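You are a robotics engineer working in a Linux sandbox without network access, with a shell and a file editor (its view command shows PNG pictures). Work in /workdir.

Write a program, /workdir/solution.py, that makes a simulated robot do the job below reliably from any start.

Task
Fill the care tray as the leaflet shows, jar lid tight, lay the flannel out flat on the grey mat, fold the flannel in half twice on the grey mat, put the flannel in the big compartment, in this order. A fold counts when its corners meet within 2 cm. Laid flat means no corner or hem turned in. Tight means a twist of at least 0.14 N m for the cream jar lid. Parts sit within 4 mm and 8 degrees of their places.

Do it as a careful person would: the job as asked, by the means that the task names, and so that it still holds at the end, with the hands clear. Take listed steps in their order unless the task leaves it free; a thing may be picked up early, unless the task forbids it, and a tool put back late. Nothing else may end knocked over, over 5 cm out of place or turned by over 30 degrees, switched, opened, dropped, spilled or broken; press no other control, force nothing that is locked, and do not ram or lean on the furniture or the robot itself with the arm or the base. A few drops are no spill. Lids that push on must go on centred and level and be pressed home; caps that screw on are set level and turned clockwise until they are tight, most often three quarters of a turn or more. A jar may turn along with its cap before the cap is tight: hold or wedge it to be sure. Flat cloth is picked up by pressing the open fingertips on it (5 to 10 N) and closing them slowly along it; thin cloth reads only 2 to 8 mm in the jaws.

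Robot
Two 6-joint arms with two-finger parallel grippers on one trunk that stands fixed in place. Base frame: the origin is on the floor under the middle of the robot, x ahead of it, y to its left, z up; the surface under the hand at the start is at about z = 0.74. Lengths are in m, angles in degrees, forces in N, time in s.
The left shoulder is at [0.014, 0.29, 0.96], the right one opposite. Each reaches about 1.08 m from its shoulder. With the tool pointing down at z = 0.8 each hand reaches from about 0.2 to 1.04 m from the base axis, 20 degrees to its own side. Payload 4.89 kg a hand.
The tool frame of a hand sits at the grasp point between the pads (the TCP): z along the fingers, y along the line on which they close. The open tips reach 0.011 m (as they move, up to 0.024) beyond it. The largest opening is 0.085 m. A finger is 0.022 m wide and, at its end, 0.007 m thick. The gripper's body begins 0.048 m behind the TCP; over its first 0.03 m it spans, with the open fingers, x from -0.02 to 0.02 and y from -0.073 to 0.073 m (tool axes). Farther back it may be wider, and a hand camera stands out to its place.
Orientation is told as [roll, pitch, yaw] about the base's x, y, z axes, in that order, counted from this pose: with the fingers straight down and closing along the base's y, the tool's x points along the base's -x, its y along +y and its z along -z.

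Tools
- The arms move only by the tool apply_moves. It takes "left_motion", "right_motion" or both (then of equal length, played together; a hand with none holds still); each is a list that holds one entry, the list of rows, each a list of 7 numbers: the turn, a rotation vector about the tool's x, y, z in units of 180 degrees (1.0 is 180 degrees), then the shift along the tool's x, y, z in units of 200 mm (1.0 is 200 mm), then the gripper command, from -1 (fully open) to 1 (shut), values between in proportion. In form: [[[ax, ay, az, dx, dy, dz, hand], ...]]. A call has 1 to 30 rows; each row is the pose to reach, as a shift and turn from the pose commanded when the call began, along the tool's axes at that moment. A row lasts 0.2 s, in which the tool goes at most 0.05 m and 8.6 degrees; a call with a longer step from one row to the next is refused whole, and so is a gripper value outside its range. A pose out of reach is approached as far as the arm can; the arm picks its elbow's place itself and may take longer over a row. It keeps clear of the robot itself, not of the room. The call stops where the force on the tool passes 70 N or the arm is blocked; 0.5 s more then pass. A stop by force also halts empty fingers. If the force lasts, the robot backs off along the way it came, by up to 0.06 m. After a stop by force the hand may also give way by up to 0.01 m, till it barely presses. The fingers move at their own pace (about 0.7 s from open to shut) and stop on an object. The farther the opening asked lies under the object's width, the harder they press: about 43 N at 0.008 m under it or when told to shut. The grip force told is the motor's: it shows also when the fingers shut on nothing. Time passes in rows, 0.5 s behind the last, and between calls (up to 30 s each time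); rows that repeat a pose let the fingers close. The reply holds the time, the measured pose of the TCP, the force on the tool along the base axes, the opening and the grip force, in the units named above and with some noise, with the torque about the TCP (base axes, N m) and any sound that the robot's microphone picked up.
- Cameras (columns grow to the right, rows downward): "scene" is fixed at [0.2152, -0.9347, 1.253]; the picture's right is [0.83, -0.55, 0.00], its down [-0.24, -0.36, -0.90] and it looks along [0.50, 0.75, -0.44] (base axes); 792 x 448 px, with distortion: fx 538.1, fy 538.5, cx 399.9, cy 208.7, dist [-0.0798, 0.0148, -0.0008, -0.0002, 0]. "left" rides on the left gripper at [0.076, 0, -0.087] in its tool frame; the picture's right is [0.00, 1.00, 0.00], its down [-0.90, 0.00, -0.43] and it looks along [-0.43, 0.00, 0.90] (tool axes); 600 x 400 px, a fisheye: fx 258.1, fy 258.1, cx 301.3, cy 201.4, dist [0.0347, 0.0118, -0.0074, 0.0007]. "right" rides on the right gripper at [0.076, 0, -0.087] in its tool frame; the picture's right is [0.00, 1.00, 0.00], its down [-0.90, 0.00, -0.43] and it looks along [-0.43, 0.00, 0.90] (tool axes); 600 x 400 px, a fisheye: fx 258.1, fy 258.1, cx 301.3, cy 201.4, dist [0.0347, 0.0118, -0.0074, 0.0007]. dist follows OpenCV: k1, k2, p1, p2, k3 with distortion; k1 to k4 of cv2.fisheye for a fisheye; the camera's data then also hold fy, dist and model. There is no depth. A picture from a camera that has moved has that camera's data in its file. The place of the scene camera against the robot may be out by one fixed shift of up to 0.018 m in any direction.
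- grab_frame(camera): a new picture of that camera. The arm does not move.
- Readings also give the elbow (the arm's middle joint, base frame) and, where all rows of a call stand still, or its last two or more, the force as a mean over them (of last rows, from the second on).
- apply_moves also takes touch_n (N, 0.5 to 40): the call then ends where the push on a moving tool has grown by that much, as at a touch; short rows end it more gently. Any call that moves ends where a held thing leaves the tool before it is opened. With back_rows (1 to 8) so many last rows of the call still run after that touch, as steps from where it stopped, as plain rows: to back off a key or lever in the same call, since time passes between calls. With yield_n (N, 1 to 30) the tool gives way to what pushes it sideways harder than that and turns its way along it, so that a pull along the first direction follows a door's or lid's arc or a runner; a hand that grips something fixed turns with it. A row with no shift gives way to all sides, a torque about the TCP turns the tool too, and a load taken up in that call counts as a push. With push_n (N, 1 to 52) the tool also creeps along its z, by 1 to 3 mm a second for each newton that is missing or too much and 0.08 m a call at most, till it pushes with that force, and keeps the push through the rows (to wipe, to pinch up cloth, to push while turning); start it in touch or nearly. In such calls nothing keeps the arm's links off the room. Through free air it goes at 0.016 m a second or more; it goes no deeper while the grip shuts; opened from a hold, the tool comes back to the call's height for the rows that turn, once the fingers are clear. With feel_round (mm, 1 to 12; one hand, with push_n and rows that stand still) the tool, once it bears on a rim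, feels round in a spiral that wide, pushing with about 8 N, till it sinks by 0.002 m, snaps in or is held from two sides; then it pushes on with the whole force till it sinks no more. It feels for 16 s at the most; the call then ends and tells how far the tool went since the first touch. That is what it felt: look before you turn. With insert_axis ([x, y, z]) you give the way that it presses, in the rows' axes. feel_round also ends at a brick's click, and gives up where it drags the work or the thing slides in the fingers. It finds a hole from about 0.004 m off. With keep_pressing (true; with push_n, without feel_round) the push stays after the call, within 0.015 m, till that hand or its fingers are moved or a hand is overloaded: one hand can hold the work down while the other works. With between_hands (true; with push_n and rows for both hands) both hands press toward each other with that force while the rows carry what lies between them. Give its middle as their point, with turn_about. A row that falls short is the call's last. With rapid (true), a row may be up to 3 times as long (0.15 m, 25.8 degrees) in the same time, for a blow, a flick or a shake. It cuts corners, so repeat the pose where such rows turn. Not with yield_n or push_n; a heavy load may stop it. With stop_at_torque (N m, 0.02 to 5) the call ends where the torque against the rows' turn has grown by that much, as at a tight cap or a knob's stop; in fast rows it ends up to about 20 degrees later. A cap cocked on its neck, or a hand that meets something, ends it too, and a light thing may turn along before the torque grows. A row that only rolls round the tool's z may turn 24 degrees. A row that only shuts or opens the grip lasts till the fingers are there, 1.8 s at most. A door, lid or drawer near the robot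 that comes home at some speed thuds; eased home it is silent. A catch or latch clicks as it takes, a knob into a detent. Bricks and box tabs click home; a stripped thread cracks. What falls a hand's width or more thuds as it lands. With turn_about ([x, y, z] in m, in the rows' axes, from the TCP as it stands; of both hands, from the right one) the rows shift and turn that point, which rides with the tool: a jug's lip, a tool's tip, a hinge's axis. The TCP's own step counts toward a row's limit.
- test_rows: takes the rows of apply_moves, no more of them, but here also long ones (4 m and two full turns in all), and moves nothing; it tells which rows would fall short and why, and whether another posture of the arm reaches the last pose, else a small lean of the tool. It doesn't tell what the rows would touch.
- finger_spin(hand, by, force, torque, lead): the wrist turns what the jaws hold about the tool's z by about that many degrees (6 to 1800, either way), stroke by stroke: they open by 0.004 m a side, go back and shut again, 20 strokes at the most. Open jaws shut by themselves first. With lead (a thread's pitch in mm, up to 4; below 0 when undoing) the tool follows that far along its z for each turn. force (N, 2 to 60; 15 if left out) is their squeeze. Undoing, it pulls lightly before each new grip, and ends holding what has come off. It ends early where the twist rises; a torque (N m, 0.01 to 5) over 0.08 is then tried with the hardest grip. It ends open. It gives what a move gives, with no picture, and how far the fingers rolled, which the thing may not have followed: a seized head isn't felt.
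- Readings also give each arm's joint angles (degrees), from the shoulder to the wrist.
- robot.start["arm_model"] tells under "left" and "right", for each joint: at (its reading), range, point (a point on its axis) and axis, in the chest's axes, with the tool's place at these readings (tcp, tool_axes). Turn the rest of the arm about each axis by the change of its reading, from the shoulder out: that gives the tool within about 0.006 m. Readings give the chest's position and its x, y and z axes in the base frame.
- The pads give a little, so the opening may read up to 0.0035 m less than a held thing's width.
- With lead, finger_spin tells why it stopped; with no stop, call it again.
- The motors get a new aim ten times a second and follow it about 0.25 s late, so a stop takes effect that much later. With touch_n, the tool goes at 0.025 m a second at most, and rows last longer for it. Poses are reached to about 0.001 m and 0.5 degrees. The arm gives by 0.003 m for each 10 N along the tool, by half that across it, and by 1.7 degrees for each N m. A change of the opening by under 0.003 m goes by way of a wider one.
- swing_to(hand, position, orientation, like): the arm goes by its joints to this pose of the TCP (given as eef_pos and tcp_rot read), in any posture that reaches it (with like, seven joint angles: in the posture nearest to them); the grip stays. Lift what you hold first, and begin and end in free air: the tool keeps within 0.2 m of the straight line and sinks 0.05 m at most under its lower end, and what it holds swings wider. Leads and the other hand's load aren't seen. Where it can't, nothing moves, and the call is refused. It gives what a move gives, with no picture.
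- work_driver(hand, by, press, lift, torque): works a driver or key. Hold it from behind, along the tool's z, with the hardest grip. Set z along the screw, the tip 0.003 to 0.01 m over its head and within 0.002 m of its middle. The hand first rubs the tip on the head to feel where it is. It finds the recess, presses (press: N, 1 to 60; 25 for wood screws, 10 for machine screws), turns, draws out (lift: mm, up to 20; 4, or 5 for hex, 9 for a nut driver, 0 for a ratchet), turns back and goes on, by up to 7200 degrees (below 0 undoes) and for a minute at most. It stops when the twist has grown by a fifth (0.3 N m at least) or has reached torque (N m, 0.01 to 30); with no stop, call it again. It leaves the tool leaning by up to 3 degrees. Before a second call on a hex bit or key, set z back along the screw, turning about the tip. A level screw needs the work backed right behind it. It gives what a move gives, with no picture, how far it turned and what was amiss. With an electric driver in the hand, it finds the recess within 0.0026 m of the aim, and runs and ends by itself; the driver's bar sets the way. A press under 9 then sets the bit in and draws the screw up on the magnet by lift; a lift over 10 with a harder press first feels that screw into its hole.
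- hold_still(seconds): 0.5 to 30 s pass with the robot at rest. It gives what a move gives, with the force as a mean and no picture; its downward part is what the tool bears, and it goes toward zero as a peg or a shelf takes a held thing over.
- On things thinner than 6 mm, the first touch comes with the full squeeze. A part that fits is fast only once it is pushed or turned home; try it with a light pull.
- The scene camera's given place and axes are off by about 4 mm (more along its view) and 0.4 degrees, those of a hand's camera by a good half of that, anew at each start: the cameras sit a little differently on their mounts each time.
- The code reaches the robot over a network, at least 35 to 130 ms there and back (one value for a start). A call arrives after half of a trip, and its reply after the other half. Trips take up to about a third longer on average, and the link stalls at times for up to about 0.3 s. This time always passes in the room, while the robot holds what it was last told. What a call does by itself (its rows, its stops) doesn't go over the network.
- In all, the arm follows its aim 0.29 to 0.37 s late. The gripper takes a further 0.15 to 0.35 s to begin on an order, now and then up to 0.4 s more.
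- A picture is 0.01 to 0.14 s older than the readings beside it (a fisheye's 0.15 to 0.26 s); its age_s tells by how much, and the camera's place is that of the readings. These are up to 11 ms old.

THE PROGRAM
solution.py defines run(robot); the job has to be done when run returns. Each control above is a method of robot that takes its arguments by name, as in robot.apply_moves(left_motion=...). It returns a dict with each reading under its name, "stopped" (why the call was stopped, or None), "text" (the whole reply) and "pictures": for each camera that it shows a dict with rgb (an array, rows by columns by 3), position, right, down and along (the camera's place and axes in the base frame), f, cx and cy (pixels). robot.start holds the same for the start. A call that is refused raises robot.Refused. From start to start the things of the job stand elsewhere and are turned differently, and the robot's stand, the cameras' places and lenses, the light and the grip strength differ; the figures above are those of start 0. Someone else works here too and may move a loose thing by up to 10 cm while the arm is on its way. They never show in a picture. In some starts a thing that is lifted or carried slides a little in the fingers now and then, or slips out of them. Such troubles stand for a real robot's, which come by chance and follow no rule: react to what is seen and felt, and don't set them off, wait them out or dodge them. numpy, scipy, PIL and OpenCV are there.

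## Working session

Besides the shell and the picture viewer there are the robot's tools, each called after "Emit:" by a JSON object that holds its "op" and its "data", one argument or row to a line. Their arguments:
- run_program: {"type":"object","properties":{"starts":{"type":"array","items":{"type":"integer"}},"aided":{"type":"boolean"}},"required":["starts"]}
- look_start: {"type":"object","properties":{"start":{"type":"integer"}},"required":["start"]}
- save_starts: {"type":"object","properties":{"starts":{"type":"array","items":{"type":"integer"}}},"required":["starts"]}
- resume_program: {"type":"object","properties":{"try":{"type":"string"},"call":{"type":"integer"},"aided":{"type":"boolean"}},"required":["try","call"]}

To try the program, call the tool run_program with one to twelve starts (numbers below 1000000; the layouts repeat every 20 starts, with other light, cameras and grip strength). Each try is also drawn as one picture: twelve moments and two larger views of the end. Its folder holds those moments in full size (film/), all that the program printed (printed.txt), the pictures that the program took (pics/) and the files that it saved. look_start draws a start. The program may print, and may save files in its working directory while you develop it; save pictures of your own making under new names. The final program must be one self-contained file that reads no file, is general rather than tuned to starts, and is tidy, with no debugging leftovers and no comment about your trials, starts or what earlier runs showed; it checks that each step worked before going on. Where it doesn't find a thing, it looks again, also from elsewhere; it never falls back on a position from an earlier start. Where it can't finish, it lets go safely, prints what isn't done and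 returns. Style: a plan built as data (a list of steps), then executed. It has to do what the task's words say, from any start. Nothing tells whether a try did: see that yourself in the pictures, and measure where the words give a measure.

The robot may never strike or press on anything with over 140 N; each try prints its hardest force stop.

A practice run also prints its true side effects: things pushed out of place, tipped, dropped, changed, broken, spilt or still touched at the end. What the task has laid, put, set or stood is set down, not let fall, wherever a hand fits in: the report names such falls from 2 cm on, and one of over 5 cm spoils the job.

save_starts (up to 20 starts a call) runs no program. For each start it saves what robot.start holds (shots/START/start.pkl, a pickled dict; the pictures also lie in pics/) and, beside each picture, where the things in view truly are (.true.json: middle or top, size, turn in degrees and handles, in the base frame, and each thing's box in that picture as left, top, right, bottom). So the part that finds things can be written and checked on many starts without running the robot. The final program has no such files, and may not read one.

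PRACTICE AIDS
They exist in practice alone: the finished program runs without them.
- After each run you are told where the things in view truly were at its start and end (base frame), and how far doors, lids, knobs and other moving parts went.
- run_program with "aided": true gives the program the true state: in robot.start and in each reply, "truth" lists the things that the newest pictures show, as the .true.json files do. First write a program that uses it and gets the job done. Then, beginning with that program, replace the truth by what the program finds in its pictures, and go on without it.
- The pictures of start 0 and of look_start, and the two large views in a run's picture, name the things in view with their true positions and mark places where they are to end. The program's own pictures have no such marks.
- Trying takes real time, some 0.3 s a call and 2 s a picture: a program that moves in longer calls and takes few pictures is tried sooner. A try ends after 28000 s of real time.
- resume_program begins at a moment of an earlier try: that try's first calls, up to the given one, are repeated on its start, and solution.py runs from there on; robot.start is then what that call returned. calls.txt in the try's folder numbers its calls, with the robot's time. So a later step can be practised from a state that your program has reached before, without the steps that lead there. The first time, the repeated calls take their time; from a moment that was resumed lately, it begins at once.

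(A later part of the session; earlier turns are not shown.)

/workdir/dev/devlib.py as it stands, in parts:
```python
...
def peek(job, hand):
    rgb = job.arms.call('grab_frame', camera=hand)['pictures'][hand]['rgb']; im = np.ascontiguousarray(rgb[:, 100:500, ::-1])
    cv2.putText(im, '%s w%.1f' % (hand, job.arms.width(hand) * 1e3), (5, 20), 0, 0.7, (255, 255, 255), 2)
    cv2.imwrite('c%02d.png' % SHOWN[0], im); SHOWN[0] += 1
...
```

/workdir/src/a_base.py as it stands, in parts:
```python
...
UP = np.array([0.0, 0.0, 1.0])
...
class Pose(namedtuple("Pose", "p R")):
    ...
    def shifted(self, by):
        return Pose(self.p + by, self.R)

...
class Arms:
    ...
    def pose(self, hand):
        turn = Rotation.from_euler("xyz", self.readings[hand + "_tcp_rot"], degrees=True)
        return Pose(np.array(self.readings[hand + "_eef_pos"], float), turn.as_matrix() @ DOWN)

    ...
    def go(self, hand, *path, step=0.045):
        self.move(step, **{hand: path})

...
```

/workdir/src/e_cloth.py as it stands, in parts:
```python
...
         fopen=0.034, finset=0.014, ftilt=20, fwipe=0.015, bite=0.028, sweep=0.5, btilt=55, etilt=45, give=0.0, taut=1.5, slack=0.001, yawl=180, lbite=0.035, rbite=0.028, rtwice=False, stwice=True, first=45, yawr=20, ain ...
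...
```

```bash
cd /workdir && cat src/e_cloth.py
```

```text
# ---------------------------------------------------------------- seeing the flannel

CLOTH = 0.26
PINCH_Z = MAT_TOP + 0.002 + TIP

Tip = namedtuple("Tip", "xy angle inward rough")


class Cloth:
    """The flannel's silhouette: its points, its outline and the tips that stick out of it."""

    def __init__(self, chart, contour):
        self.chart = chart
        self.mask = cv2.drawContours(np.zeros(chart.seen.shape, np.uint8), [contour], 0, 1, -1)
        self.points = chart.xy[self.mask > 0]
        self.outline = chart.place(contour)
        self.middle = self.points.mean(0)
        self.share = len(self.points) * chart.cell ** 2 / CLOTH ** 2
        rim = cv2.dilate(self.mask, np.ones((7, 7))) > 0
        self.whole = chart.seen[rim].all() and not (rim[[0, -1]].any() or rim[:, [0, -1]].any())
        self.tips = self.find_tips(contour[:, 0])

    def find_tips(self, contour):
        cell = self.chart.cell
        radius = round(0.024 / cell)
        disc = cv2.circle(np.zeros((2 * radius + 1,) * 2, np.float32), (radius, radius), radius, 1, -1)
        filled = cv2.filter2D(self.mask.astype(np.float32), -1, disc / disc.sum(), borderType=cv2.BORDER_CONSTANT)
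        angles = 360 * filled[contour[:, 1], contour[:, 0]] - 12
        light = cv2.GaussianBlur(np.log(self.chart.rgb[..., :2].sum(-1) + 10), (0, 0), 0.002 / cell)
        slope = np.hypot(*np.gradient(light, cell))
        inner = cv2.erode(self.mask, np.ones((round(0.011 / cell),) * 2)) > 0
        tips = []
        for k in np.argsort(angles):
            xy = self.outline[k]
            if angles[k] > 145:
                break
            if (angles[k] > angles[np.linalg.norm(self.outline - xy, axis=1) < 0.018].min()
                    or any(np.linalg.norm(xy - tip.xy) < 0.02 for tip in tips)):
                continue
            near = np.linalg.norm(self.chart.xy - xy, axis=-1) < 0.04
            rough = np.percentile(slope[near & inner], 90) if (near & inner).any() else 50.0
            tips.append(Tip(xy, angles[k], unit(self.chart.xy[near & (self.mask > 0)].mean(0) - xy), rough))
        return tips

    def box(self, forward):
        """The rectangle along the straight sides: its pose, with x nearest to forward, and its size."""
        _, _, turn = cv2.minAreaRect((self.outline[:, ::-1] * 1000).astype(np.float32))
        yaw = forward + wrap(-turn - forward, 90)
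        local = (self.outline - self.middle) @ yawed(yaw)[:2, :2]
        low, high = local.min(0), local.max(0)
        for axis in (0, 1):
            central = np.abs(local[:, 1 - axis]) < 0.8 * high[1 - axis]
            low[axis] = np.median(local[central & (local[:, axis] < 0), axis])
            high[axis] = np.median(local[central & (local[:, axis] > 0), axis])
        return Pose(at(self.middle + yawed(yaw)[:2, :2] @ (low + high) / 2, MAT_TOP), yawed(yaw)), high - low

    def edge_at(self, xy, inward):
        """Where the silhouette begins on the line through xy that runs inward."""
        offsets = self.points - xy
        on_line = np.abs(offsets @ across(inward)) < 0.005
        return xy + inward * (offsets[on_line] @ inward).min() if on_line.any() else xy

    def corners(self, forward):
        """The outermost points toward near right, near left, far left and far right."""
        return np.array([self.outline[(self.outline @ heading(forward + turn)).argmax()]
                         for turn in (-135, 135, 45, -45)])


def spot_cloth(views, middle, reach, z=MAT_TOP + 0.003):
    chart = Chart(views, middle - reach, middle + reach, z, 0.001 if reach < 0.35 else 0.002)
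    _, red, blue = shades(cv2.GaussianBlur(chart.rgb, (0, 0), 1.0))
    yellow = (blue < -0.47) & (red > -0.12) & (red < 0.32) & chart.seen
    yellow = cv2.morphologyEx(yellow.astype(np.uint8), cv2.MORPH_OPEN, np.ones((4, 4)))
    contours, _ = cv2.findContours(yellow, cv2.RETR_EXTERNAL, cv2.CHAIN_APPROX_NONE)
    largest = max(contours, key=cv2.contourArea, default=None)
    if largest is None or cv2.contourArea(largest) * chart.cell ** 2 < 0.1 * CLOTH ** 2:
        return None
    return Cloth(chart, largest)


def see_cloth(job, middle, height=0.36):
    """Looks at the flannel with the left camera until all of it is in the picture."""
    job.park("right")
    elsewhere = [job.mat.xy + offset for offset in ((0, 0.25), (0, 0), (-0.2, 0.15), (-0.15, -0.1))]
    views = []
    for _ in range(7):
        views.append(job.look("left", middle, height))
        cloth = spot_cloth(views, middle, 0.3)
        if cloth is not None and cloth.whole and np.linalg.norm(cloth.middle - middle) < 0.07:
            job.cloth = cloth
            return cloth
        if cloth is not None:
            middle, height = cloth.middle, max(height, 0.36) + 0.04 * (not cloth.whole)
            height = min(height, 0.44)
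        elif elsewhere:
            middle, height = elsewhere.pop(0), 0.42
    raise Trouble("the flannel is not to be seen")


# ---------------------------------------------------------------- handling the flannel

Nip = namedtuple("Nip", "xy closing opening sweep tilt", defaults=[0.0, 0.0])
P = dict(peek=True, fend=0.008, bare=0.018, binner=0.045, linset=0.003, rinset=0.008, style="along", open=0.032, edge=0.008, inset=0.013, diag=0.024, push=8, press=7, wider=0.008, steps=10, more=0.3, ntilt=3, rounds=16,
         fopen=0.034, finset=0.014, ftilt=20, fwipe=0.015, bite=0.028, sweep=0.5, btilt=55, etilt=45, give=0.0, taut=1.5, slack=0.001, yawl=180, lbite=0.035, rbite=0.028, rtwice=False, stwice=True, first=45, yawr=20, ainset=0.012, aopen=0.034, f2tilt=0,
         boff=0.012, aoff=0.0, run=0.18, sbite=0.035, ssweep=0.5, stilt=20)


def nip_yaw(nip, near):
    return near + wrap(bearing(nip.closing) - 90 - near, 180)


def pinch(job, nips, yaws, until=SHUT, hover=0.87):
    """Presses the fingertips on the cloth and shuts them; tells whether every hand has caught it."""
    arms = job.arms

    def at_height(hand, z):
        nip = nips[hand]
        return tipped(arms, hand, upright(nip.xy, z, nip_yaw(nip, yaws[hand])), -nip.closing, nip.tilt)

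    arms.move(**{hand: [nips[hand].opening, at_height(hand, hover)] for hand in nips})
    arms.move(0.03, **{hand: [at_height(hand, min(hover, PINCH_Z + 0.015))] for hand in nips})
    arms.move(0.005, **{hand: [at_height(hand, PINCH_Z + 0.001)] for hand in nips})
    count = int((min(nip.opening for nip in nips.values()) - until) / 0.0033) + 1
    arms.play({hand: [(arms.pose(hand).shifted(at(nip.closing, 0) * nip.sweep * (nip.opening - opening)), opening)
                      for opening in [nip.opening] * 3 + [*np.linspace(nip.opening, until, count), until]]
               for hand, nip in nips.items()}, push_n=P["push"])
    return all(holding_cloth(job, hand) for hand in nips)


def lift_off(job, hands):
    arms = job.arms
    arms.move(0.03, **{hand: [arms.pose(hand).shifted(0.02 * UP),
                              arms.leaning(hand, upright(arms.pose(hand).xy, 0.88, arms.pose(hand).yaw))]
                       for hand in hands})


def let_go(job, hands, onward=np.zeros(2), opening=0.03):
    """Opens the fingers, strokes on along the cloth and lifts the hands."""
    arms = job.arms
    arms.move(0.01, **{hand: [opening, arms.pose(hand).shifted(at(onward, 0))] for hand in hands})
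    lift_off(job, hands)


def unpinch(job, nips):
    """Undoes a pinch with the fingertips pressed on the cloth, which draws the pleat out again."""
    arms = job.arms
    openings = {hand: (nip.opening + P["wider"]) * np.r_[0, 0, 0, np.linspace(0, 1, P["steps"]), 1] for hand, nip in nips.items()}
    arms.play({hand: [(arms.pose(hand).shifted(-at(nip.closing, 0) * (nip.sweep + P["more"]) * opening), opening) for opening in openings[hand]]
               for hand, nip in nips.items()}, push_n=P["press"])
    lift_off(job, nips)


def holding_cloth(job, hand):
    return job.arms.opening[hand] == SHUT and job.arms.width(hand) > 0.0007


def draw_out(job, hand):
    """Draws the flannel that hangs from one hand out over the mat, so that it lies as a kite."""
    arms = job.arms
    middle = job.mat.xy + (-0.06, 0.06 - 0.02 * SIDE[hand])

    def over_mat(y, z):
        return arms.leaning(hand, upright(middle + (0, SIDE[hand] * y), z, -90 * SIDE[hand]))

    now = arms.pose(hand)
    arms.go(hand, arms.leaning(hand, upright(now.xy, max(now.p[2], 0.98), now.yaw)), over_mat(-0.15, 1.15))
    arms.go(hand, over_mat(-0.15, 1.11), over_mat(0.12, 0.80), over_mat(0.17, PINCH_Z + 0.005), step=0.03)
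    let_go(job, [hand])


def drag_out(job, tip):
    """Hangs the flannel from one tip and draws it out; tells whether the tip was caught."""
    if not pinch(job, {"left": Nip(tip.xy + 0.016 * tip.inward, across(tip.inward), 0.034)}, {"left": 0}):
        return False
    draw_out(job, "left")
    return True


def put_cloth_down(job):
    """After a mishap: lays down whatever still hangs from a hand, and takes the hands away."""
    arms = job.arms
    for _ in range(4):
        holder = next((hand for hand in HANDS if holding_cloth(job, hand) and arms.pose(hand).p[2] > 0.82), None)
        others = [hand for hand in HANDS if hand != holder]
        try:
            arms.move(**{hand: [max(arms.opening[hand], 0.03)] for hand in others})
            job.park(*others)
            return holder and draw_out(job, holder)
        except Blocked as blocked:
            log("BLOCKED AGAIN", blocked)
    raise Trouble("the hands cannot get clear")


def in_step(*stations):
    return {hand: [station[hand] for station in stations] for hand in HANDS}


class Line:
    """Both hands holding the flannel, moved together as the two ends of a line."""

    def __init__(self, job, nips):
        self.arms = job.arms
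        left, right = (nips[hand].xy + nips[hand].sweep * nips[hand].opening * nips[hand].closing for hand in HANDS)
        self.middle, self.span = (left + right) / 2, np.linalg.norm(left - right)
        self.turn = wrap(bearing(left - right) - 90)
        self.twist = {hand: wrap(nip_yaw(nips[hand], self.turn - SIDE[hand] * 50) - self.turn) for hand in HANDS}
        self.yaws = {hand: self.turn + self.twist[hand] for hand in HANDS}

    def at(self, middle, z, turn=0.0, slack=0.0, tilt=0.0):
        poses = {}
        for hand in HANDS:
            pose = upright(middle + SIDE[hand] * (self.span - slack) / 2 * heading(turn + 90), z, turn + self.twist[hand])
            pose = self.arms.leaning(hand, Pose(pose.p, turned(at(heading(turn + 90), 0) * np.radians(tilt)) @ pose.R))
            poses[hand] = pose.shifted(-TIP * (UP + pose.R[:, 2]))
        return poses

    def pull_taut(self, middle, z):
        for _ in range(2):
            track = self.arms.track(in_step(self.at(middle, z, slack=max(-0.11, self.span - 1.42 * CLOTH))), 0.002)
            taut = self.arms.play({hand: poses[:30] for hand, poses in track.items()}, touch_n=2.5)["stopped"]
            self.span = np.linalg.norm(np.subtract(*(self.arms.pose(hand).carry((0, 0, TIP)) for hand in HANDS)))
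            if taut:
                break


def spread(job, cloth, tips, neat):
    """Lifts the flannel by two tips, pulls it taut between them and draws it out over the mat."""
    arms, mat = job.arms, job.mat
    left, right = sorted(tips, key=lambda tip: -tip.xy[1])
    along = unit(left.xy - right.xy)
    inward = across(along) * np.sign(across(along) @ (cloth.middle - left.xy))
    nips = {}
    for hand, tip in zip(HANDS, (left, right)):
        sideways = -SIDE[hand] * along
        if not neat:
            nips[hand] = Nip(tip.xy + 0.016 * tip.inward, inward, 0.034)
        elif P["style"] == "along":
            xy = cloth.edge_at(tip.xy + 0.02 * sideways + P["inset"] * inward, sideways)
            xy = cloth.edge_at(xy + (P["edge"] + P["open"] / 2) * sideways, inward) + P["inset"] * inward
            nips[hand] = Nip(xy, sideways, P["open"], 0.5)
        else:
            diagonal = unit(inward + sideways)
            nips[hand] = Nip(tip.xy + P["diag"] * diagonal, across(diagonal), P["open"])
    line = Line(job, nips)
    if not pinch(job, nips, line.yaws):
        return False
    way = -np.sign(inward[0]) if neat else 1.0
    lane = 0.005 if neat else 0.05
    start = mat.xy + (-0.23 if way > 0 else 0.16, lane)
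    high = TABLE + TIP + (0.29 if neat else 0.36)
    arms.move(0.04, **in_step(*(line.at(line.middle + share ** 1.5 * (start - line.middle), 0.8 + share * (high - 0.8),
                                        line.turn * (1 - share ** 2), 0.008) for share in (0, 0.25, 0.5, 0.75, 1))))
    line.span -= 0.008
    line.pull_taut(start, high)
    end = mat.xy + (0.10 if way > 0 else -0.135, lane)
    arms.move(0.03, **in_step(line.at(start + (0.01 * way, 0), high - 0.03, slack=0.006),
                              line.at(end - (0.05 * way, 0), 0.795, slack=0.006),
                              line.at(end, PINCH_Z + 0.002, slack=0.006)))
    log("SPREAD", neat, way, line.span)
    if neat:
        unpinch(job, nips)
    else:
        let_go(job, HANDS)
    return True


def within_grasp(job, hand, xy):
    """Whether a hand gets down there, clear of the tray and of the leaflet behind the mat."""
    return (job.room_beside_tray(xy) > 0.035 and xy[0] < job.mat.p[0] + MAT_SIZE[0] / 2 + 0.005
            and np.linalg.norm(xy - job.arms.shoulder[hand][:2]) < 0.97)


def best_pair(job, cloth, shunned):
    """The two tips that are most likely the ends of one hem, and how far they are from looking so."""
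    best = (np.inf, None)
    for a in cloth.tips:
        for b in cloth.tips:
            length = np.linalg.norm(a.xy - b.xy)
            along = unit(a.xy - b.xy)
            if not (0.78 * CLOTH < length < 1.25 * CLOTH and along[1] > 0.6
                    and within_grasp(job, "left", a.xy) and within_grasp(job, "right", b.xy)):
                continue
            side = (cloth.points - a.xy) @ across(along)
            beyond = min((side > 0.005).mean(), (side < -0.005).mean())
            cost = abs(length - CLOTH) / 0.02 + beyond / 0.04 + max(0, abs(along[0]) - 0.5)
            cost += sum(max(0, abs(tip.angle - 90) - 8) / 25 + min(tip.rough, 30) / 25 + 2 * shunned(tip) for tip in (a, b))
            if cost < best[0]:
                best = (cost, (a, b))
    return best


def best_tip(job, cloth, shunned):
    """The sharpest tip within grasp, or else the middle of the flannel."""
    tips = [tip for tip in cloth.tips if within_grasp(job, "left", tip.xy)]
    return min(tips, key=lambda tip: tip.angle + 40 * shunned(tip) + 40 * (tip.xy[1] > job.mat.p[1] + 0.15),
               default=Tip(cloth.middle, 180, heading(0), 0))


def lies_flat(job, cloth):
    """Whether the whole square shows, with its corners out, and all of it is on the mat."""
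    box, size = cloth.box(job.mat.yaw)
    ideal = box.carry([(x * size[0] / 2, y * size[1] / 2, 0) for x, y in ((-1, -1), (-1, 1), (1, 1), (1, -1))])
    corners = cloth.corners(box.yaw)
    on_mat = np.abs(job.mat.inverse().carry(np.c_[corners, np.zeros(4)])[:, :2]) < MAT_SIZE / 2
    log("flat?", cloth.share, size, np.linalg.norm(corners - ideal[:, :2], axis=1), on_mat.all())
    return (cloth.share > 0.99 and size.min() > CLOTH - 0.004 and on_mat.all()
            and np.linalg.norm(corners - ideal[:, :2], axis=1).max() < 0.02)


def lay_flat(job):
    """Works the flannel out, round by round, until the whole square shows on the mat."""
    middle = job.mat.xy + (0, 0.26) if job.cloth is None else job.cloth.middle
    missed = []

    def shunned(tip):
        return sum(np.linalg.norm(tip.xy - xy) < 0.015 for xy in missed)

    for attempt in range(P["rounds"]):
        cloth = see_cloth(job, middle)
        cost, tips = best_pair(job, cloth, shunned)
        if lies_flat(job, cloth):
            return show(job, cloth, "FLAT")
        if cost > 9 or cloth.share < 0.3:
            tips = [best_tip(job, cloth, shunned)]
        show(job, cloth, "%.1f" % cost, tips)
        try:
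            if len(tips) == 1:
                caught = drag_out(job, *tips)
            else:
                caught = spread(job, cloth, tips, all(abs(tip.angle - 90) < 20 for tip in tips) and cloth.share > 0.55)
        except Blocked as blocked:
            log("BLOCKED", blocked)
            caught = False
        if not caught:
            log("MISSED")
            missed += [tip.xy for tip in tips]
            put_cloth_down(job)
        middle = job.mat.xy - (0.03, -0.03)
    raise Trouble("the flannel does not lie flat")


def tipped(arms, hand, pose, toward, degrees):
    """The pose with the gripper's body tipped toward a side, about its fingertips."""
    axes = turned(at(across(toward), 0) * np.radians(degrees)) @ pose.R
    axes = arms.leaning(hand, Pose(pose.carry((0, 0, TIP)) - TIP * axes[:, 2], axes)).R
    return Pose(pose.carry((0, 0, TIP)) - TIP * axes[:, 2], axes)


def pinch_layers(job, hand, edge, inward, yaw, bite, twice=True):
    """Gathers all layers at an edge: the first nip bares the lowest layer, and the second takes it along."""
    def nip(outer, inner, tilt):
        return {hand: Nip(edge + inward * (outer + inner) / 2, inward, inner - outer, 0.5, tilt)}

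    if not twice:
        return pinch(job, nip(-0.006, bite, 2), {hand: yaw})
    pinch(job, nip(-0.004, bite - 0.002, 0), {hand: yaw}, until=bite - 0.018)
    job.arms.go(hand, job.arms.pose(hand).shifted(0.008 * UP))
    return pinch(job, nip(0.007, bite, 1.5), {hand: yaw}, hover=PINCH_Z + 0.008)


def fold_once(job):
    """Lifts the flannel by the middles of its side hems, so that it hangs in half, and lays it down so."""
    arms, mat = job.arms, job.mat
    cloth = see_cloth(job, job.cloth.middle, 0.33)
    box, size = cloth.box(mat.yaw)
    near_right, near_left, far_left, far_right = cloth.corners(box.yaw)
    nips = {}
    for hand, far, near in (("left", far_left, near_left), ("right", far_right, near_right)):
        inward = -SIDE[hand] * box.R[:2, 1]
        nips[hand] = Nip(cloth.edge_at((far + near) / 2, inward) + P["finset"] * inward, box.R[:2, 0], P["fopen"])
    line = Line(job, nips)
    if not pinch(job, nips, line.yaws):
        let_go(job, HANDS)
        raise Trouble("the hem was not caught")
    high, turn = PINCH_Z + CLOTH / 2, -70
    way = heading(turn)
    end = mat.xy + (-0.01, 0) + 0.055 * way
    start = end - 0.18 * way
    arms.move(0.02, **in_step(*(line.at(line.middle + share * (start - line.middle), high + 0.015, line.turn + share * (turn - line.turn))
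                                for share in np.linspace(0, 1, 8))))
    arms.move(0.015, **in_step(line.at(start + 0.015 * way, high - 0.022, turn), line.at(end - 0.04 * way, PINCH_Z + 0.025, turn, tilt=P["ftilt"]),
                               line.at(end, PINCH_Z + 0.005, turn, tilt=P["ftilt"])))
    let_go(job, HANDS, way * P["fwipe"])
    cloth = see_cloth(job, end - 0.06 * way, 0.3)
    show(job, cloth, "fold1")


def fold_again(job):
    """Lifts the strip by its middle, so that it hangs in half, and lays it down so."""
    arms, cloth, mat = job.arms, job.cloth, job.mat
    box, size = cloth.box(20)
    way, left = -box.R[:2, 0], box.R[:2, 1]
    yaws = {"left": wrap(box.yaw + P["yawl"]), "right": box.yaw}
    tips = {}

    def holding(hand, shift, height, outward, tilt=0):
        pose = upright(tips[hand] + shift, MAT_TOP + TIP + height, yaws[hand])
        return tipped(arms, hand, tipped(arms, hand, pose, SIDE[hand] * left, outward), way, tilt)

    for hand in HANDS:
        inward = -SIDE[hand] * left
        edge = cloth.edge_at(box.xy - P["boff"] * way, inward)
        if not pinch_layers(job, hand, edge, inward, yaws[hand], P[hand[0] + "bite"], hand == "left" or P["rtwice"]):
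            raise Trouble("the strip was not caught")
        tips[hand] = arms.pose(hand).carry((0, 0, TIP))[:2]
        arms.go(hand, holding(hand, SIDE[hand] * left * P["give"], 0.012, P["first"]), step=0.01)
    arms.move(0.01, **{hand: [holding(hand, 0, 0.05, P["btilt"])] for hand in HANDS})
    arms.play(arms.track({hand: [holding(hand, SIDE[hand] * 0.02 * left, 0.05, P["btilt"])] for hand in HANDS}, 0.001), touch_n=P["taut"])
    tips = {hand: arms.pose(hand).carry((0, 0, TIP))[:2] - SIDE[hand] * P["slack"] * left for hand in HANDS}
    middle = np.mean(list(tips.values()), 0)

    def station(xy, *more):
        return {hand: holding(hand, xy - middle, *more) for hand in HANDS}

    end = mat.xy + 0.07 * way
    start, high = end - P["run"] * way, CLOTH / 2 + P["boff"]
    arms.move(0.02, **in_step(station(middle, high + 0.01, P["btilt"]), station(start, high + 0.01, P["btilt"])))
    arms.move(0.015, **in_step(station(start + 0.015 * way, high - 0.03, P["btilt"]), station(end - 0.04 * way, 0.04, P["btilt"], P["f2tilt"]),
                               station(end, 0.02, P["etilt"], P["f2tilt"])))
    arms.move(0.01, **{hand: [0.018, arms.pose(hand).shifted(at(SIDE[hand] * 0.035 * left, 0.015))] for hand in HANDS})
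    lift_off(job, HANDS)
    cloth = see_cloth(job, end - 0.06 * way, 0.28)
    show(job, cloth, "fold2")


def lay_down(job, hand, end, way, length, floor, yaw, run_up=0.05, tilt=0):
    """Lowers cloth that hangs from one hand so that it trails behind the hand and ends stretched out."""
    arms = job.arms

    def before_end(distance, height, lean=0):
        return tipped(arms, hand, upright(end - distance * way, floor + TIP + height, yaw), way, lean)

    arms.go(hand, before_end(length + run_up, length + 0.035), step=0.025)
    arms.go(hand, before_end(length + run_up - 0.015, length), before_end(0.03, 0.025, tilt), before_end(0, 0.005, tilt), step=0.015)


COMPARTMENT, COMPARTMENT_FLOOR = np.array([0.0, -0.072, 0.0]), 0.006


def stow(job):
    """Carries the folded flannel by its spine and lays it in the big compartment."""
    arms, cloth = job.arms, job.cloth
    box, size = cloth.box(20)
    inward = box.R[:2, 0]
    job.park("left")
    if not pinch_layers(job, "right", cloth.edge_at(box.xy, inward), inward, -60, P["sbite"], P["stwice"]):
        let_go(job, ["right"])
        raise Trouble("the folded flannel was not caught")
    middle = job.tray.carry(COMPARTMENT)[:2]
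    yaw = wrap(job.tray.yaw, 90)
    way = heading(yaw - 90)
    here = arms.pose("right")
    arms.go("right", upright(here.xy + 0.02 * inward, 0.84, here.yaw), upright(here.xy + 0.05 * inward, 0.95, here.yaw), step=0.03)
    arms.go("right", upright(middle - 0.07 * way, 0.95, yaw), step=0.03)
    lay_down(job, "right", middle + 0.05 * way, way, 0.105, TABLE + COMPARTMENT_FLOOR + 0.006, yaw, 0.015, P["stilt"])
    let_go(job, ["right"], opening=0.03)
    view = job.look("right", middle, 0.28)
    show(job, spot_cloth([view], middle, 0.19, TABLE + 0.014), "stowed")


def hang_in_half(job, line, end, turn, way):
    arms = job.arms
    high = PINCH_Z + CLOTH / 2
    start = end - P["run"] * way
    arms.move(0.02, **in_step(*(line.at(line.middle + share * (start - line.middle), high + 0.015, line.turn + share * (turn - line.turn))
                                for share in np.linspace(0, 1, 8))))
    if P["peek"]: peek(job, "left")
    tilt = P["ftilt"] * np.sign(way @ heading(turn))
    arms.move(0.015, **in_step(line.at(start + 0.015 * way, high - 0.022, turn), line.at(end - 0.04 * way, PINCH_Z + 0.025, turn, tilt=tilt),
                               line.at(end, PINCH_Z + P["fend"], turn, tilt=tilt)))
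    let_go(job, HANDS, way * P["fwipe"])


def fold_two(job):
    arms, cloth, mat = job.arms, job.cloth, job.mat
    box, size = cloth.box(20)
    along, left = box.R[:2, 0], box.R[:2, 1]
    middle = box.xy + P["aoff"] * along
    edge = cloth.edge_at(middle, -left)
    if P["bare"]:
        outer, inner = 0.008, P["binner"]
        pinch(job, {"left": Nip(edge - left * (outer + inner) / 2, -left, inner - outer, 0.5)}, {"left": 20}, until=inner - outer - P["bare"])
        arms.go("left", arms.pose("left").shifted(0.03 * UP))
        if P["peek"]: peek(job, "left")
        lift_off(job, ["left"])
    nips = {"left": Nip(edge - P["linset"] * left, along, P["aopen"]), "right": Nip(cloth.edge_at(middle, left) + P["rinset"] * left, along, P["aopen"])}
    line = Line(job, nips)
    if not pinch(job, nips, line.yaws):
        raise Trouble("the strip was not caught")
    way = -heading(line.turn)
    end = mat.xy + 0.07 * way
    hang_in_half(job, line, end, line.turn, way)
    cloth = see_cloth(job, end - 0.06 * way, 0.28)
    show(job, cloth, "fold2")
```

```bash
cd /workdir && cat dev/devlib.py dev/t8.py dev/t6.py dev/exp.py dev/mk dev/story.py dev/pick.py dev/m2.py dev/base.py; ls; ls runs 2>/dev/null | tail -30
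```

```text
# ---- development only
import pickle, time, os, sys
class Spy:
    """Logs every call into log.txt and keeps the pictures."""
    def __init__(s, robot):
        s.r = robot; s.start = robot.start; s.Refused = robot.Refused; s.n = 0; s.read = {k: v for k, v in robot.start.items() if k != 'pictures'}; s.truth = {t['name']: t for t in robot.start.get('truth') or []}
    def __getattr__(s, name):
        def f(**kw):
            t = time.time(); rep = getattr(s.r, name)(**kw)
            if name != 'test_rows': s.n += 1
            for th in rep.get('truth') or []: s.truth[th['name']] = th
            s.read.update({k: v for k, v in rep.items() if k != 'pictures'})
            if name == 'grab_frame':
                pickle.dump({'pic': dict(rep['pictures'][kw['camera']]), 'cam': kw['camera'], 'read': s.read}, open('p%03d.pkl' % s.n, 'wb'))
                log('#%d pic %s' % (s.n, kw['camera']), fltxt(rep))
            elif name == 'test_rows': log('   test', rep['text'][:150])
            else:
                hs = [h for h in HANDS if h + '_motion' in kw or kw.get('hand') == h]
                extra = [l for l in rep['text'].split('\n') if not l.startswith(('clock', 'left_', 'right_', 'chest', 'left joints', 'right joints'))]
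                log('#%d %s t=%.0f' % (s.n, name[:5], rep['clock']), {k: v for k, v in kw.items() if 'motion' not in k} or '', *['%s %s %s F%s w%.4f' % (h[0], rep[h + '_eef_pos'], rep[h + '_tcp_rot'], rep[h + '_force'], rep[h + '_width']) for h in hs], *[e.replace('the force on the tool changed by as much as was asked; the commanded pose now lies on the row\'s line, as far along as the tool got', 'touch') for e in extra])
            return rep
        return f
def fltxt(rep):
    for t in rep.get('truth') or []:
        if t['name'] == 'flannel': return 'FL %s open %s top %s' % (t['own_corners'], t['lies_open'], t['top_z'])
    return ''
def log(*a):
    with open('log.txt', 'a') as f: print(*[np.round(x, 4).tolist() if isinstance(x, (np.ndarray, float)) else x for x in a], file=f)
def variant():
    import fcntl
    with open('/workdir/dev/queue', 'r+') as f:
        fcntl.flock(f, fcntl.LOCK_EX); L = f.read().strip().split('\n'); f.seek(0); f.truncate(); f.write('\n'.join(L[1:]) + '\n')
    log('VARIANT', L[0]); return eval(L[0])
def load_view(f, mount=np.zeros(6)):
    d = pickle.load(open(f, 'rb')); r = d['read']; h = d['cam']
    tool = Pose(np.array(r[h + '_eef_pos']), Rotation.from_euler('xyz', r[h + '_tcp_rot'], degrees=True).as_matrix() @ DOWN)
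    v = View(d['pic'], tool, r[h + '_width'], mount); v.truth = {t['name']: t for t in r.get('truth') or []}; v.hand = h; return v
def chart_image(ch): return np.ascontiguousarray(np.clip(ch.rgb * (0.35 + 0.65 * ch.seen[..., None]), 0, 255).astype(np.uint8)[::-1, ::-1, ::-1])
def chart_px(ch, p): return (int(round(ch.rgb.shape[1] - 1 - (p[1] - ch.low[1]) / ch.cell)), int(round(ch.rgb.shape[0] - 1 - (p[0] - ch.low[0]) / ch.cell)))
SHOWN = [0]; STORY = []
def show(job, cloth, tag, pair=None):
    ch = cloth.chart; im = chart_image(ch); t = job.arms.robot.truth.get('flannel')
    for tip in cloth.tips:
        cv2.circle(im, chart_px(ch, tip.xy), 3, (255, 0, 0), -1); cv2.putText(im, '%d/%d' % (tip.angle, tip.rough), chart_px(ch, tip.xy), 0, 0.45, (255, 255, 255), 1)
    if pair: cv2.line(im, chart_px(ch, pair[0].xy), chart_px(ch, pair[-1].xy), (255, 0, 255), 1 if len(pair) > 1 else 9)
    txt = '%s s%.2f' % (tag, cloth.share)
    if t:
        c = np.array(t['own_corners'])
        for q in c: cv2.circle(im, chart_px(ch, q), 2, (0, 0, 255), -1)
        txt += ' o%.2f' % t['lies_open']
        D = np.linalg.norm(c[:, None] - c[None], axis=-1); d = np.sort(D[np.triu_indices(4, 1)])
        if tag == 'fold1': txt += ' gap %d %d' % tuple(d[:2] * 1000)
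        if tag in ('fold2', 'stowed'): txt += ' gap %d' % (d[-1] * 1000)
        if tag in ('fold1', 'fold2', 'stowed'):
            b = cloth.box(20 if tag != 'stowed' else wrap(job.tray.yaw, 90) + 90)[0]; loc = np.round(((c - c.mean(0)) @ b.R) * 1000).astype(int); log('LOC', tag, loc.tolist(), np.round(cloth.box(20)[1] * 1000)); STORY.append(str(loc.tolist()).replace(' ', ''))
    x, y = chart_px(ch, cloth.middle); r = 200; im = cv2.copyMakeBorder(im, r, r, r, r, cv2.BORDER_CONSTANT)[y:y + 2 * r, x:x + 2 * r].copy()
    cv2.putText(im, txt, (5, 390), 0, 0.6, (0, 0, 0), 4); cv2.putText(im, txt, (5, 390), 0, 0.6, (255, 255, 255), 1)
    cv2.imwrite('c%02d.png' % SHOWN[0], im); SHOWN[0] += 1
    STORY.append(txt)
    log('SHOW', job.arms.robot.n, txt, fltxt({'truth': [t] if t else []}))
def start_number(): return int(os.getcwd().split('start')[-1])
def snap(job, cam, xy=None): pass
def peek(job, hand):
    rgb = job.arms.call('grab_frame', camera=hand)['pictures'][hand]['rgb']; im = np.ascontiguousarray(rgb[:, 100:500, ::-1])
    cv2.putText(im, '%s w%.1f' % (hand, job.arms.width(hand) * 1e3), (5, 20), 0, 0.7, (255, 255, 255), 2)
    cv2.imwrite('c%02d.png' % SHOWN[0], im); SHOWN[0] += 1
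def own_sheet(cols=6, scale=0.8):
    import glob; sys.path.insert(0, '/workdir/dev'); from mont import mont
    fs = sorted(glob.glob('c??.png'))
    if fs: mont(fs, cols, '/workdir/view/e.png', scale)
def run(robot):
    import glob, json
    robot = Spy(robot); job = Job(Arms(robot)); n = start_number()
    l = next(l for f in sorted(glob.glob('/workdir/runs/*_start%d/log.txt' % n))[::-1] for l in open(f) if l.startswith('mat '))
    p, yaw, mount = eval(l[4:].replace('] ', '], ', 1).replace(' [', ', [').replace(',, ', ', '))
    job.mat = Pose(np.array(p), yawed(yaw)); job.mount_error['left'] = np.array(mount)
    sys.path.insert(0, '/workdir/dev'); from truth import truth
    t = truth(n % 20)['care tray']; job.tray = Pose(np.array(t['centre']), yawed(t['yaw']))
    try: exec(open("/workdir/dev/exp.py").read(), dict(globals(), job=job, robot=robot, arms=job.arms, N=n))
    except Trouble as e: print('TROUBLE', e); log('TROUBLE', e)
    finally: own_sheet()
def run(robot):
    robot = Spy(robot); job = Job(Arms(robot)); n = start_number()
    try:
        find_mat(job); log('mat', job.mat.p, job.mat.yaw, job.mount_error['left'])
        t = robot.truth['care tray']; job.tray = Pose(np.array(t['centre']), yawed(t['yaw']))
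        for cycle in range(2):
            P.update(boff=(0.010, 0.013)[(n + cycle) % 2], f2tilt=(0, 15)[n // 2 % 2]); log('CYCLE', P['boff'], P['f2tilt'])
            try:
                lay_flat(job); fold_once(job); fold_again(job)
            except Trouble as e:
                log('TROUBLE', e); STORY.append('TROUBLE %s' % e); put_cloth_down(job)
        stow(job)
    except Trouble as e: print('TROUBLE', e); log('TROUBLE', e)
    open('story.txt', 'w').write('\n'.join(STORY))
job.cloth = see_cloth(job, job.mat.xy, 0.3); fold_two(job); print(robot.n, STORY)
#!/bin/sh
cd /workdir; cat src/*.py dev/devlib.py dev/$1.py > solution.py; python3 -c "import solution"
import sys,re,glob
for d in sorted(glob.glob(f'/workdir/runs/{sys.argv[1]}_start*')):
    out=[]
    for l in open(d+'/log.txt'):
        w=l.split()
        if not w: continue
        if w[0]=='SHOW':
            if w[2] in('FLAT','fold1','fold2','stowed'): out.append('['+' '.join(w[2:w.index('FL')] if 'FL' in w else w[2:])+']')
            else: out.append(w[3][2:]+'('+w[2]+')')
        elif w[0]=='SPREAD': out[-1]+=('N' if w[1]=='True' else 'R')+('+' if float(w[2])>0 else '-')
        elif w[0]=='MISSED': out[-1]+='x'
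        elif w[0]=='BLOCKED': out[-1]+='!slip' if 'left the tool' in l else '!force' if '70 N' in l else '!short' if 'fell short' in l else '!'+l[8:40]
        elif w[0] in('TROUBLE','CYCLE'): out.append('\n    '+l.strip()[:60])
        elif w[0]=='LOC': out.append(l[10:].strip().replace(' ',''))
    print(d[-2:],' '.join(out))
import sys, glob; sys.path.insert(0,'/workdir/dev')
from mont import *
# usage: pick.py RUN cols scale s:a-b s:c ...
run=sys.argv[1]; ims=[]; lab=[]
for it in sys.argv[4:]:
    s,r=it.split(':'); r=[int(x) for x in r.split('-')]
    for k in range(r[0],r[-1]+1):
        f=f'/workdir/runs/{run}_start{s}/c{k:02d}.png'
        if glob.glob(f): ims.append(f); lab.append(f'{s}:{k}')
mont(ims,int(sys.argv[2]),'/workdir/view/a.png',float(sys.argv[3]),lab)
import sys; sys.path.insert(0,'/workdir/dev')
exec(''.join(open('/workdir/'+f).read() for f in ('src/a_base.py','src/b_view.py','src/c_job.py','src/e_cloth.py','dev/devlib.py')))
from truth import *; from mont import *
def sview(i,h):
    d=start(i); tool=Pose(np.array(d[h+'_eef_pos']),Rotation.from_euler('xyz',d[h+'_tcp_rot'],degrees=True).as_matrix()@DOWN)
    return View(d['pictures'][h],tool,OPEN)
import time, pickle
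import numpy as np, cv2
from scipy.spatial.transform import Rotation as Rot
DOWN = np.diag([-1.0, 1.0, -1.0])
def rpy(r=0, p=0, y=0): return Rot.from_euler('xyz', [r, p, y], degrees=True).as_matrix() @ DOWN
def grip_for(w): return float(np.clip(1 - 2 * w / 0.085, -1, 1))
class Bot:
    def __init__(s, robot):
        s.r = robot; s.last = robot.start; s.g = {h: (-1.0 if robot.start[h+'_width']>0.08 else 1.0 if robot.start[h+'_finger_force']>5 else grip_for(robot.start[h+'_width'])) for h in ('left','right')}; s.n = 0
    def pos(s, h): return np.array(s.last[h + '_eef_pos'], float)
    def rot(s, h): return rpy(*s.last[h + '_tcp_rot'])
    def upd(s, rep):
        s.last = {**s.last, **rep}; return rep
    def paths(s, P, step=0.04, ang=7.5, **kw):
        """P: hand -> list of (pos, R, grip) waypoints; equal length."""
        cur = {h: (s.pos(h), s.rot(h), s.g[h]) for h in P}
        rows = {h: [] for h in P}
        for k in range(len(next(iter(P.values())))):
            n = 1; tg = {}
            for h in P:
                p, R, g = P[h][k]; c = cur[h]
                tg[h] = (c[0] if p is None else np.array(p, float), c[1] if R is None else R, c[2] if g is None else g)
                n = max(n, int(np.ceil(np.linalg.norm(tg[h][0] - c[0]) / step)), int(np.ceil(np.degrees(Rot.from_matrix(c[1].T @ tg[h][1]).magnitude()) / ang)))
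            for h in P:
                c, t = cur[h], tg[h]; rv = Rot.from_matrix(c[1].T @ t[1]).as_rotvec()
                for i in range(1, n + 1):
                    f = i / n
                    rows[h].append((c[0] + f * (t[0] - c[0]), c[1] @ Rot.from_rotvec(f * rv).as_matrix(), t[2]))
                cur[h] = t
        N = len(next(iter(rows.values()))); base = {h: (s.pos(h), s.rot(h)) for h in P}
        for a in range(0, N, 30):
            m = {}
            for h in P:
                p0, R0 = base[h]
                m[h + '_motion'] = [[[*map(float, Rot.from_matrix(R0.T @ R).as_rotvec() / np.pi), *map(float, R0.T @ (p - p0) / 0.2), float(g)] for p, R, g in rows[h][a:a + 30]]]
                base[h] = rows[h][a:a + 30][-1][:2]; s.g[h] = rows[h][a:a + 30][-1][2]
            t = time.time(); rep = s.upd(s.r.apply_moves(**m, **kw))
            print('  mv', {h: (rep[h + '_eef_pos'], rep[h + '_tcp_rot'], rep[h + '_force'], rep[h + '_width']) for h in P}, 'stop', rep['stopped'], 'clk', rep['clock'], 'dt %.1f' % (time.time() - t), list(rep.get('pictures') or []))
            if rep['stopped']: break
        return rep
    def go(s, h, p=None, R=None, g=None, **kw): return s.paths({h: [(p, R, g)]}, **kw)
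    def pic(s, cam, name=None):
        t = time.time(); rep = s.upd(s.r.grab_frame(camera=cam)); p = rep['pictures'][cam]
        s.n += 1
        pickle.dump({'pic': dict(p), 'read': {k: v for k, v in rep.items() if k != 'pictures'}}, open(f'p{s.n:03d}_{name or cam}.pkl', 'wb'))
        print('  pic', s.n, cam, 'dt %.1f' % (time.time() - t)); return p
dev
pics
runs
shots
solution.py
src
start0
view
010_start18
010_start3
010_start4
010_start5
010_start6
011_start6
012_start6
013_start1
014_start1
015_start1
016_start1
017_start20
017_start21
017_start23
017_start24
017_start25
017_start26
017_start28
017_start30
017_start32
017_start34
017_start35
017_start38
018_start20
019_start20
020_start20
021_start20
022_start20
023_start20
024_start20
```

```bash
cd /workdir && python3 - <<'E'
s=open('src/e_cloth.py').read()
s=s.replace('''        arms.go("left", arms.pose("left").shifted(0.03 * UP))
        if P["peek"]: peek(job, "left")
''','''        arms.go("left", arms.opening["left"] + 0.006, arms.pose("left").shifted(0.03 * UP))
        if P["peek"]: peek(job, "left")
''')
open('src/e_cloth.py','w').write(s)
E
rm -f view/e.png; dev/mk t8; tail -5 runs/024_start20/log.txt
```

```text
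#6 apply t=261  l [0.6026, 0.0919, 0.7818] [0.0, -0.1, 19.6] F[0.8, 0.2, -0.6] w0.0377
#7 apply t=263  l [0.6037, 0.0901, 0.7684] [0.0, -0.1, 19.6] F[-0.5, -0.3, 0.1] w0.0377
#8 apply t=265 {'push_n': 8} l [0.607, 0.0831, 0.7682] [0.3, 0.1, 19.7] F[-0.4, 2.4, 8.1] w0.0194
#9 apply t=266  l [0.6062, 0.0825, 0.7922] [0.2, 0.3, 19.7] F[0.6, -0.1, -0.7] w0.0189 stopped in row 1 (left hand): the held thing left the tool; the commanded pose is now the measured one
TROUBLE stopped in row 1 (left hand): the held thing left the tool; the commanded pose is now the measured one
```

Emit:
{"op": "resume_program", "data": {
  "try": "021_start20",
  "call": 100,
  "aided": true
}}

```text
start 20: the program ran to its end; ended at 300 s after 23 calls; force stops 0; side effects: none; picture: runs/025_start20/film.png
truly, at the start (base frame, m): care tray middle [0.859, -0.38, 0.756], turned -175.0 degrees; black polish tin middle [0.532, -0.501, 0.751], turned 137.0 degrees; brown polish tin middle [0.39, -0.377, 0.751], turned -32.0 degrees; suede block middle [0.604, -0.297, 0.753], turned -93.0 degrees; horsehair brush middle [0.678, -0.524, 0.756], turned -179.0 degrees; shoe cream jar middle [0.683, -0.407, 0.762], turned 66.0 degrees; cream jar lid middle [0.658, -0.208, 0.747], turned -106.0 degrees; flannel middle [0.67, 0.299, 0.759], its own corners [[0.569, 0.283, 0.743], [0.67, 0.268, 0.741], [0.777, 0.274, 0.741], [0.64, 0.371, 0.741]], 24% lying open; grey mat top [0.628, 0.045, 0.742], turned -90.0 degrees; big compartment top [0.852, -0.308, 0.746], turned -175.0 degrees; leaflet middle [0.892, 0.071, 0.873], turned -89.0 degrees; heel trim middle [0.601, -0.653, 0.756], turned -90.0 degrees; heel lift middle [0.685, -0.653, 0.752], turned -90.0 degrees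; heel block middle [0.517, -0.653, 0.754], turned -90.0 degrees
truly, at the end (base frame, m): care tray middle [0.859, -0.38, 0.756], turned -175.0 degrees; black polish tin middle [0.532, -0.501, 0.751], turned 137.0 degrees; brown polish tin middle [0.39, -0.377, 0.751], turned -32.0 degrees; suede block middle [0.604, -0.297, 0.753], turned -93.0 degrees; horsehair brush middle [0.678, -0.524, 0.756], turned -179.0 degrees; shoe cream jar middle [0.683, -0.407, 0.762], turned 66.0 degrees; cream jar lid middle [0.658, -0.208, 0.747], turned -106.0 degrees; flannel middle [0.64, 0.021, 0.753], its own corners [[0.661, 0.109, 0.743], [0.68, 0.023, 0.743], [0.695, 0.072, 0.743], [0.657, 0.109, 0.745]], 29% lying open; grey mat top [0.628, 0.045, 0.742], turned -90.0 degrees; big compartment top [0.852, -0.308, 0.746], turned -175.0 degrees; leaflet middle [0.892, 0.071, 0.873], turned -89.0 degrees; heel block middle [0.517, -0.653, 0.754], turned -90.0 degrees; heel trim middle [0.601, -0.653, 0.756], turned -90.0 degrees; steel shank middle [0.568, -0.731, 0.772], turned -90.0 degrees; heel lift middle [0.685, -0.653, 0.752], turned -90.0 degrees; parts board middle [0.643, -0.735, 0.765], turned -90.0 degrees
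23 ['[[-2,33,-1],[-10,-55,-1],[19,-13,-1],[-6,34,1]]', 'fold2 s0.32 o0.29 gap 89']
```

View /workdir/view/e.png

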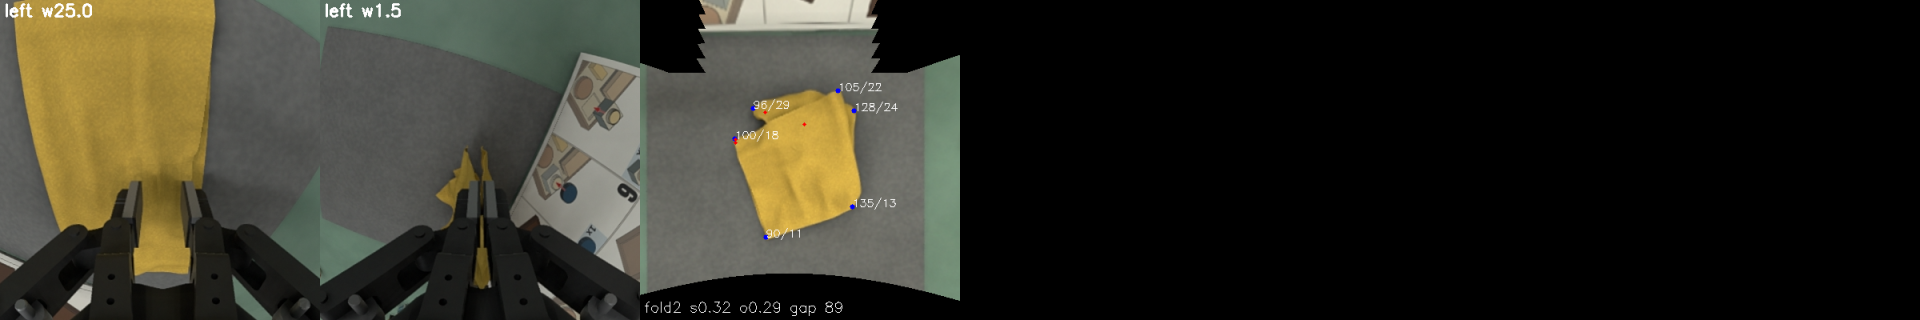

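```bash
cd /workdir && cut -c1-260 runs/025_start20/log.txt
```

```text
#1 apply t=255  l [0.6647, 0.046, 0.9527] [-0.2, 0.2, 0.0] F[0.3, -0.8, 0.2] w0.0850
#2 pic left FL [[0.468, 0.064, 0.748], [0.468, 0.063, 0.743], [0.717, 0.153, 0.746], [0.717, 0.153, 0.75]] open 0.5 top 0.758
#3 apply t=257  l [0.6446, 0.0518, 1.0527] [0.0, -0.1, 0.0] F[0.3, -0.5, -0.3] w0.0850
#4 pic left FL [[0.468, 0.064, 0.748], [0.468, 0.063, 0.743], [0.717, 0.153, 0.746], [0.717, 0.153, 0.75]] open 0.5 top 0.758
#5 apply t=260  l [0.601, 0.0906, 0.8704] [0.1, 0.1, 19.6] F[0.4, 0.3, -0.2] w0.0377
#6 apply t=261  l [0.6033, 0.0914, 0.7819] [0.1, 0.1, 19.6] F[0.9, 0.2, -0.7] w0.0377
#7 apply t=263  l [0.6027, 0.0909, 0.7679] [-0.2, -0.3, 19.6] F[0.1, -0.1, 0.6] w0.0377
#8 apply t=265 {'push_n': 8} l [0.6064, 0.0838, 0.7679] [0.2, -0.2, 19.5] F[-1.9, 4.5, 10.0] w0.0196
#9 apply t=268  l [0.6059, 0.0826, 0.7949] [-0.2, 0.0, 19.5] F[1.0, 0.0, 0.0] w0.0250
#10 pic left FL [[0.472, 0.069, 0.749], [0.468, 0.062, 0.743], [0.717, 0.153, 0.747], [0.711, 0.15, 0.751]] open 0.5 top 0.758
#11 apply t=269  l [0.6059, 0.0827, 0.8792] [-0.2, 0.0, 19.5] F[0.6, 0.7, -1.0] w0.0250
#12 apply t=274  l [0.595, 0.1133, 0.8707] [0.1, 0.1, -70.8] F[0.6, 0.0, 0.3] w0.0341 r [0.6343, 0.0007, 0.8688] [0.3, 0.0, 109.5] F[-0.1, 0.6, -0.6] w0.0341
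#13 apply t=275  l [0.5939, 0.1147, 0.782] [0.0, 0.1, -70.4] F[0.4, -0.8, 0.0] w0.0341 r [0.635, -0.0017, 0.7816] [-0.2, 0.0, 109.4] F[-1.1, 0.4, 0.8] w0.0341
#14 apply t=276  l [0.5956, 0.1132, 0.768] [0.0, 0.2, -70.3] F[0.1, -0.1, 1.0] w0.0341 r [0.6357, -0.0008, 0.7679] [-0.2, 0.0, 109.4] F[1.1, 0.1, -0.6] w0.0341
#15 apply t=281 {'push_n': 8} l [0.5966, 0.1128, 0.7683] [0.4, -0.3, -70.3] F[-0.4, -0.1, 9.0] w0.0015 r [0.6362, -0.0007, 0.7679] [0.0, 0.2, 109.4] F[-0.1, -0.6, 8.8] w0.0052
#16 apply t=284  l [0.7131, 0.1394, 0.9078] [-0.3, 0.5, -70.8] F[0.8, 0.5, 0.0] w0.0015 r [0.7519, 0.0255, 0.907] [0.0, -0.2, 109.4] F[0.7, 0.1, -0.4] w0.0021
#17 pic left FL [[0.701, 0.122, 0.763], [0.681, 0.023, 0.743], [0.695, 0.072, 0.743], [0.718, 0.128, 0.766]] open 0.13 top 0.895
#18 apply t=289  l [0.5344, 0.0759, 0.7743] [20.2, -0.1, -70.4] F[0.6, -0.4, 0.0] w0.0015 r [0.5755, -0.0367, 0.775] [-19.8, 0.3, 109.4] F[0.3, -0.1, 0.1] w0.0021
#19 apply t=291  l [0.5204, 0.0714, 0.7735] [20.2, -0.1, -70.4] F[1.1, -0.2, -0.2] w0.0304 r [0.5611, -0.0418, 0.775] [-20.1, 0.1, 109.4] F[-0.4, -0.4, 0.1] w0.0301
#20 apply t=292  l [0.52, 0.0714, 0.881] [0.0, -0.1, -70.6] F[-0.3, 0.0, 0.1] w0.0304 r [0.5611, -0.0416, 0.8802] [0.0, -0.1, 109.5] F[0.4, 0.1, 0.0] w0.0301
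#21 apply t=296  r [0.481, -0.4342, 1.0208] [-0.3, 0.1, 0.1] F[-0.6, -0.2, 0.9] w0.0301
#22 apply t=300  l [0.6592, 0.043, 0.9326] [-0.1, 0.3, 0.0] F[0.5, 0.2, 0.1] w0.0854
#23 pic left FL [[0.661, 0.109, 0.743], [0.68, 0.023, 0.743], [0.695, 0.072, 0.743], [0.657, 0.109, 0.745]] open 0.29 top 0.779
LOC fold2 [[-2, 33, -1], [-10, -55, -1], [19, -13, -1], [-6, 34, 1]] [159.0, 141.0]
SHOW 23 fold2 s0.32 o0.29 gap 89 FL [[0.661, 0.109, 0.743], [0.68, 0.023, 0.743], [0.695, 0.072, 0.743], [0.657, 0.109, 0.745]] open 0.29 top 0.779
```

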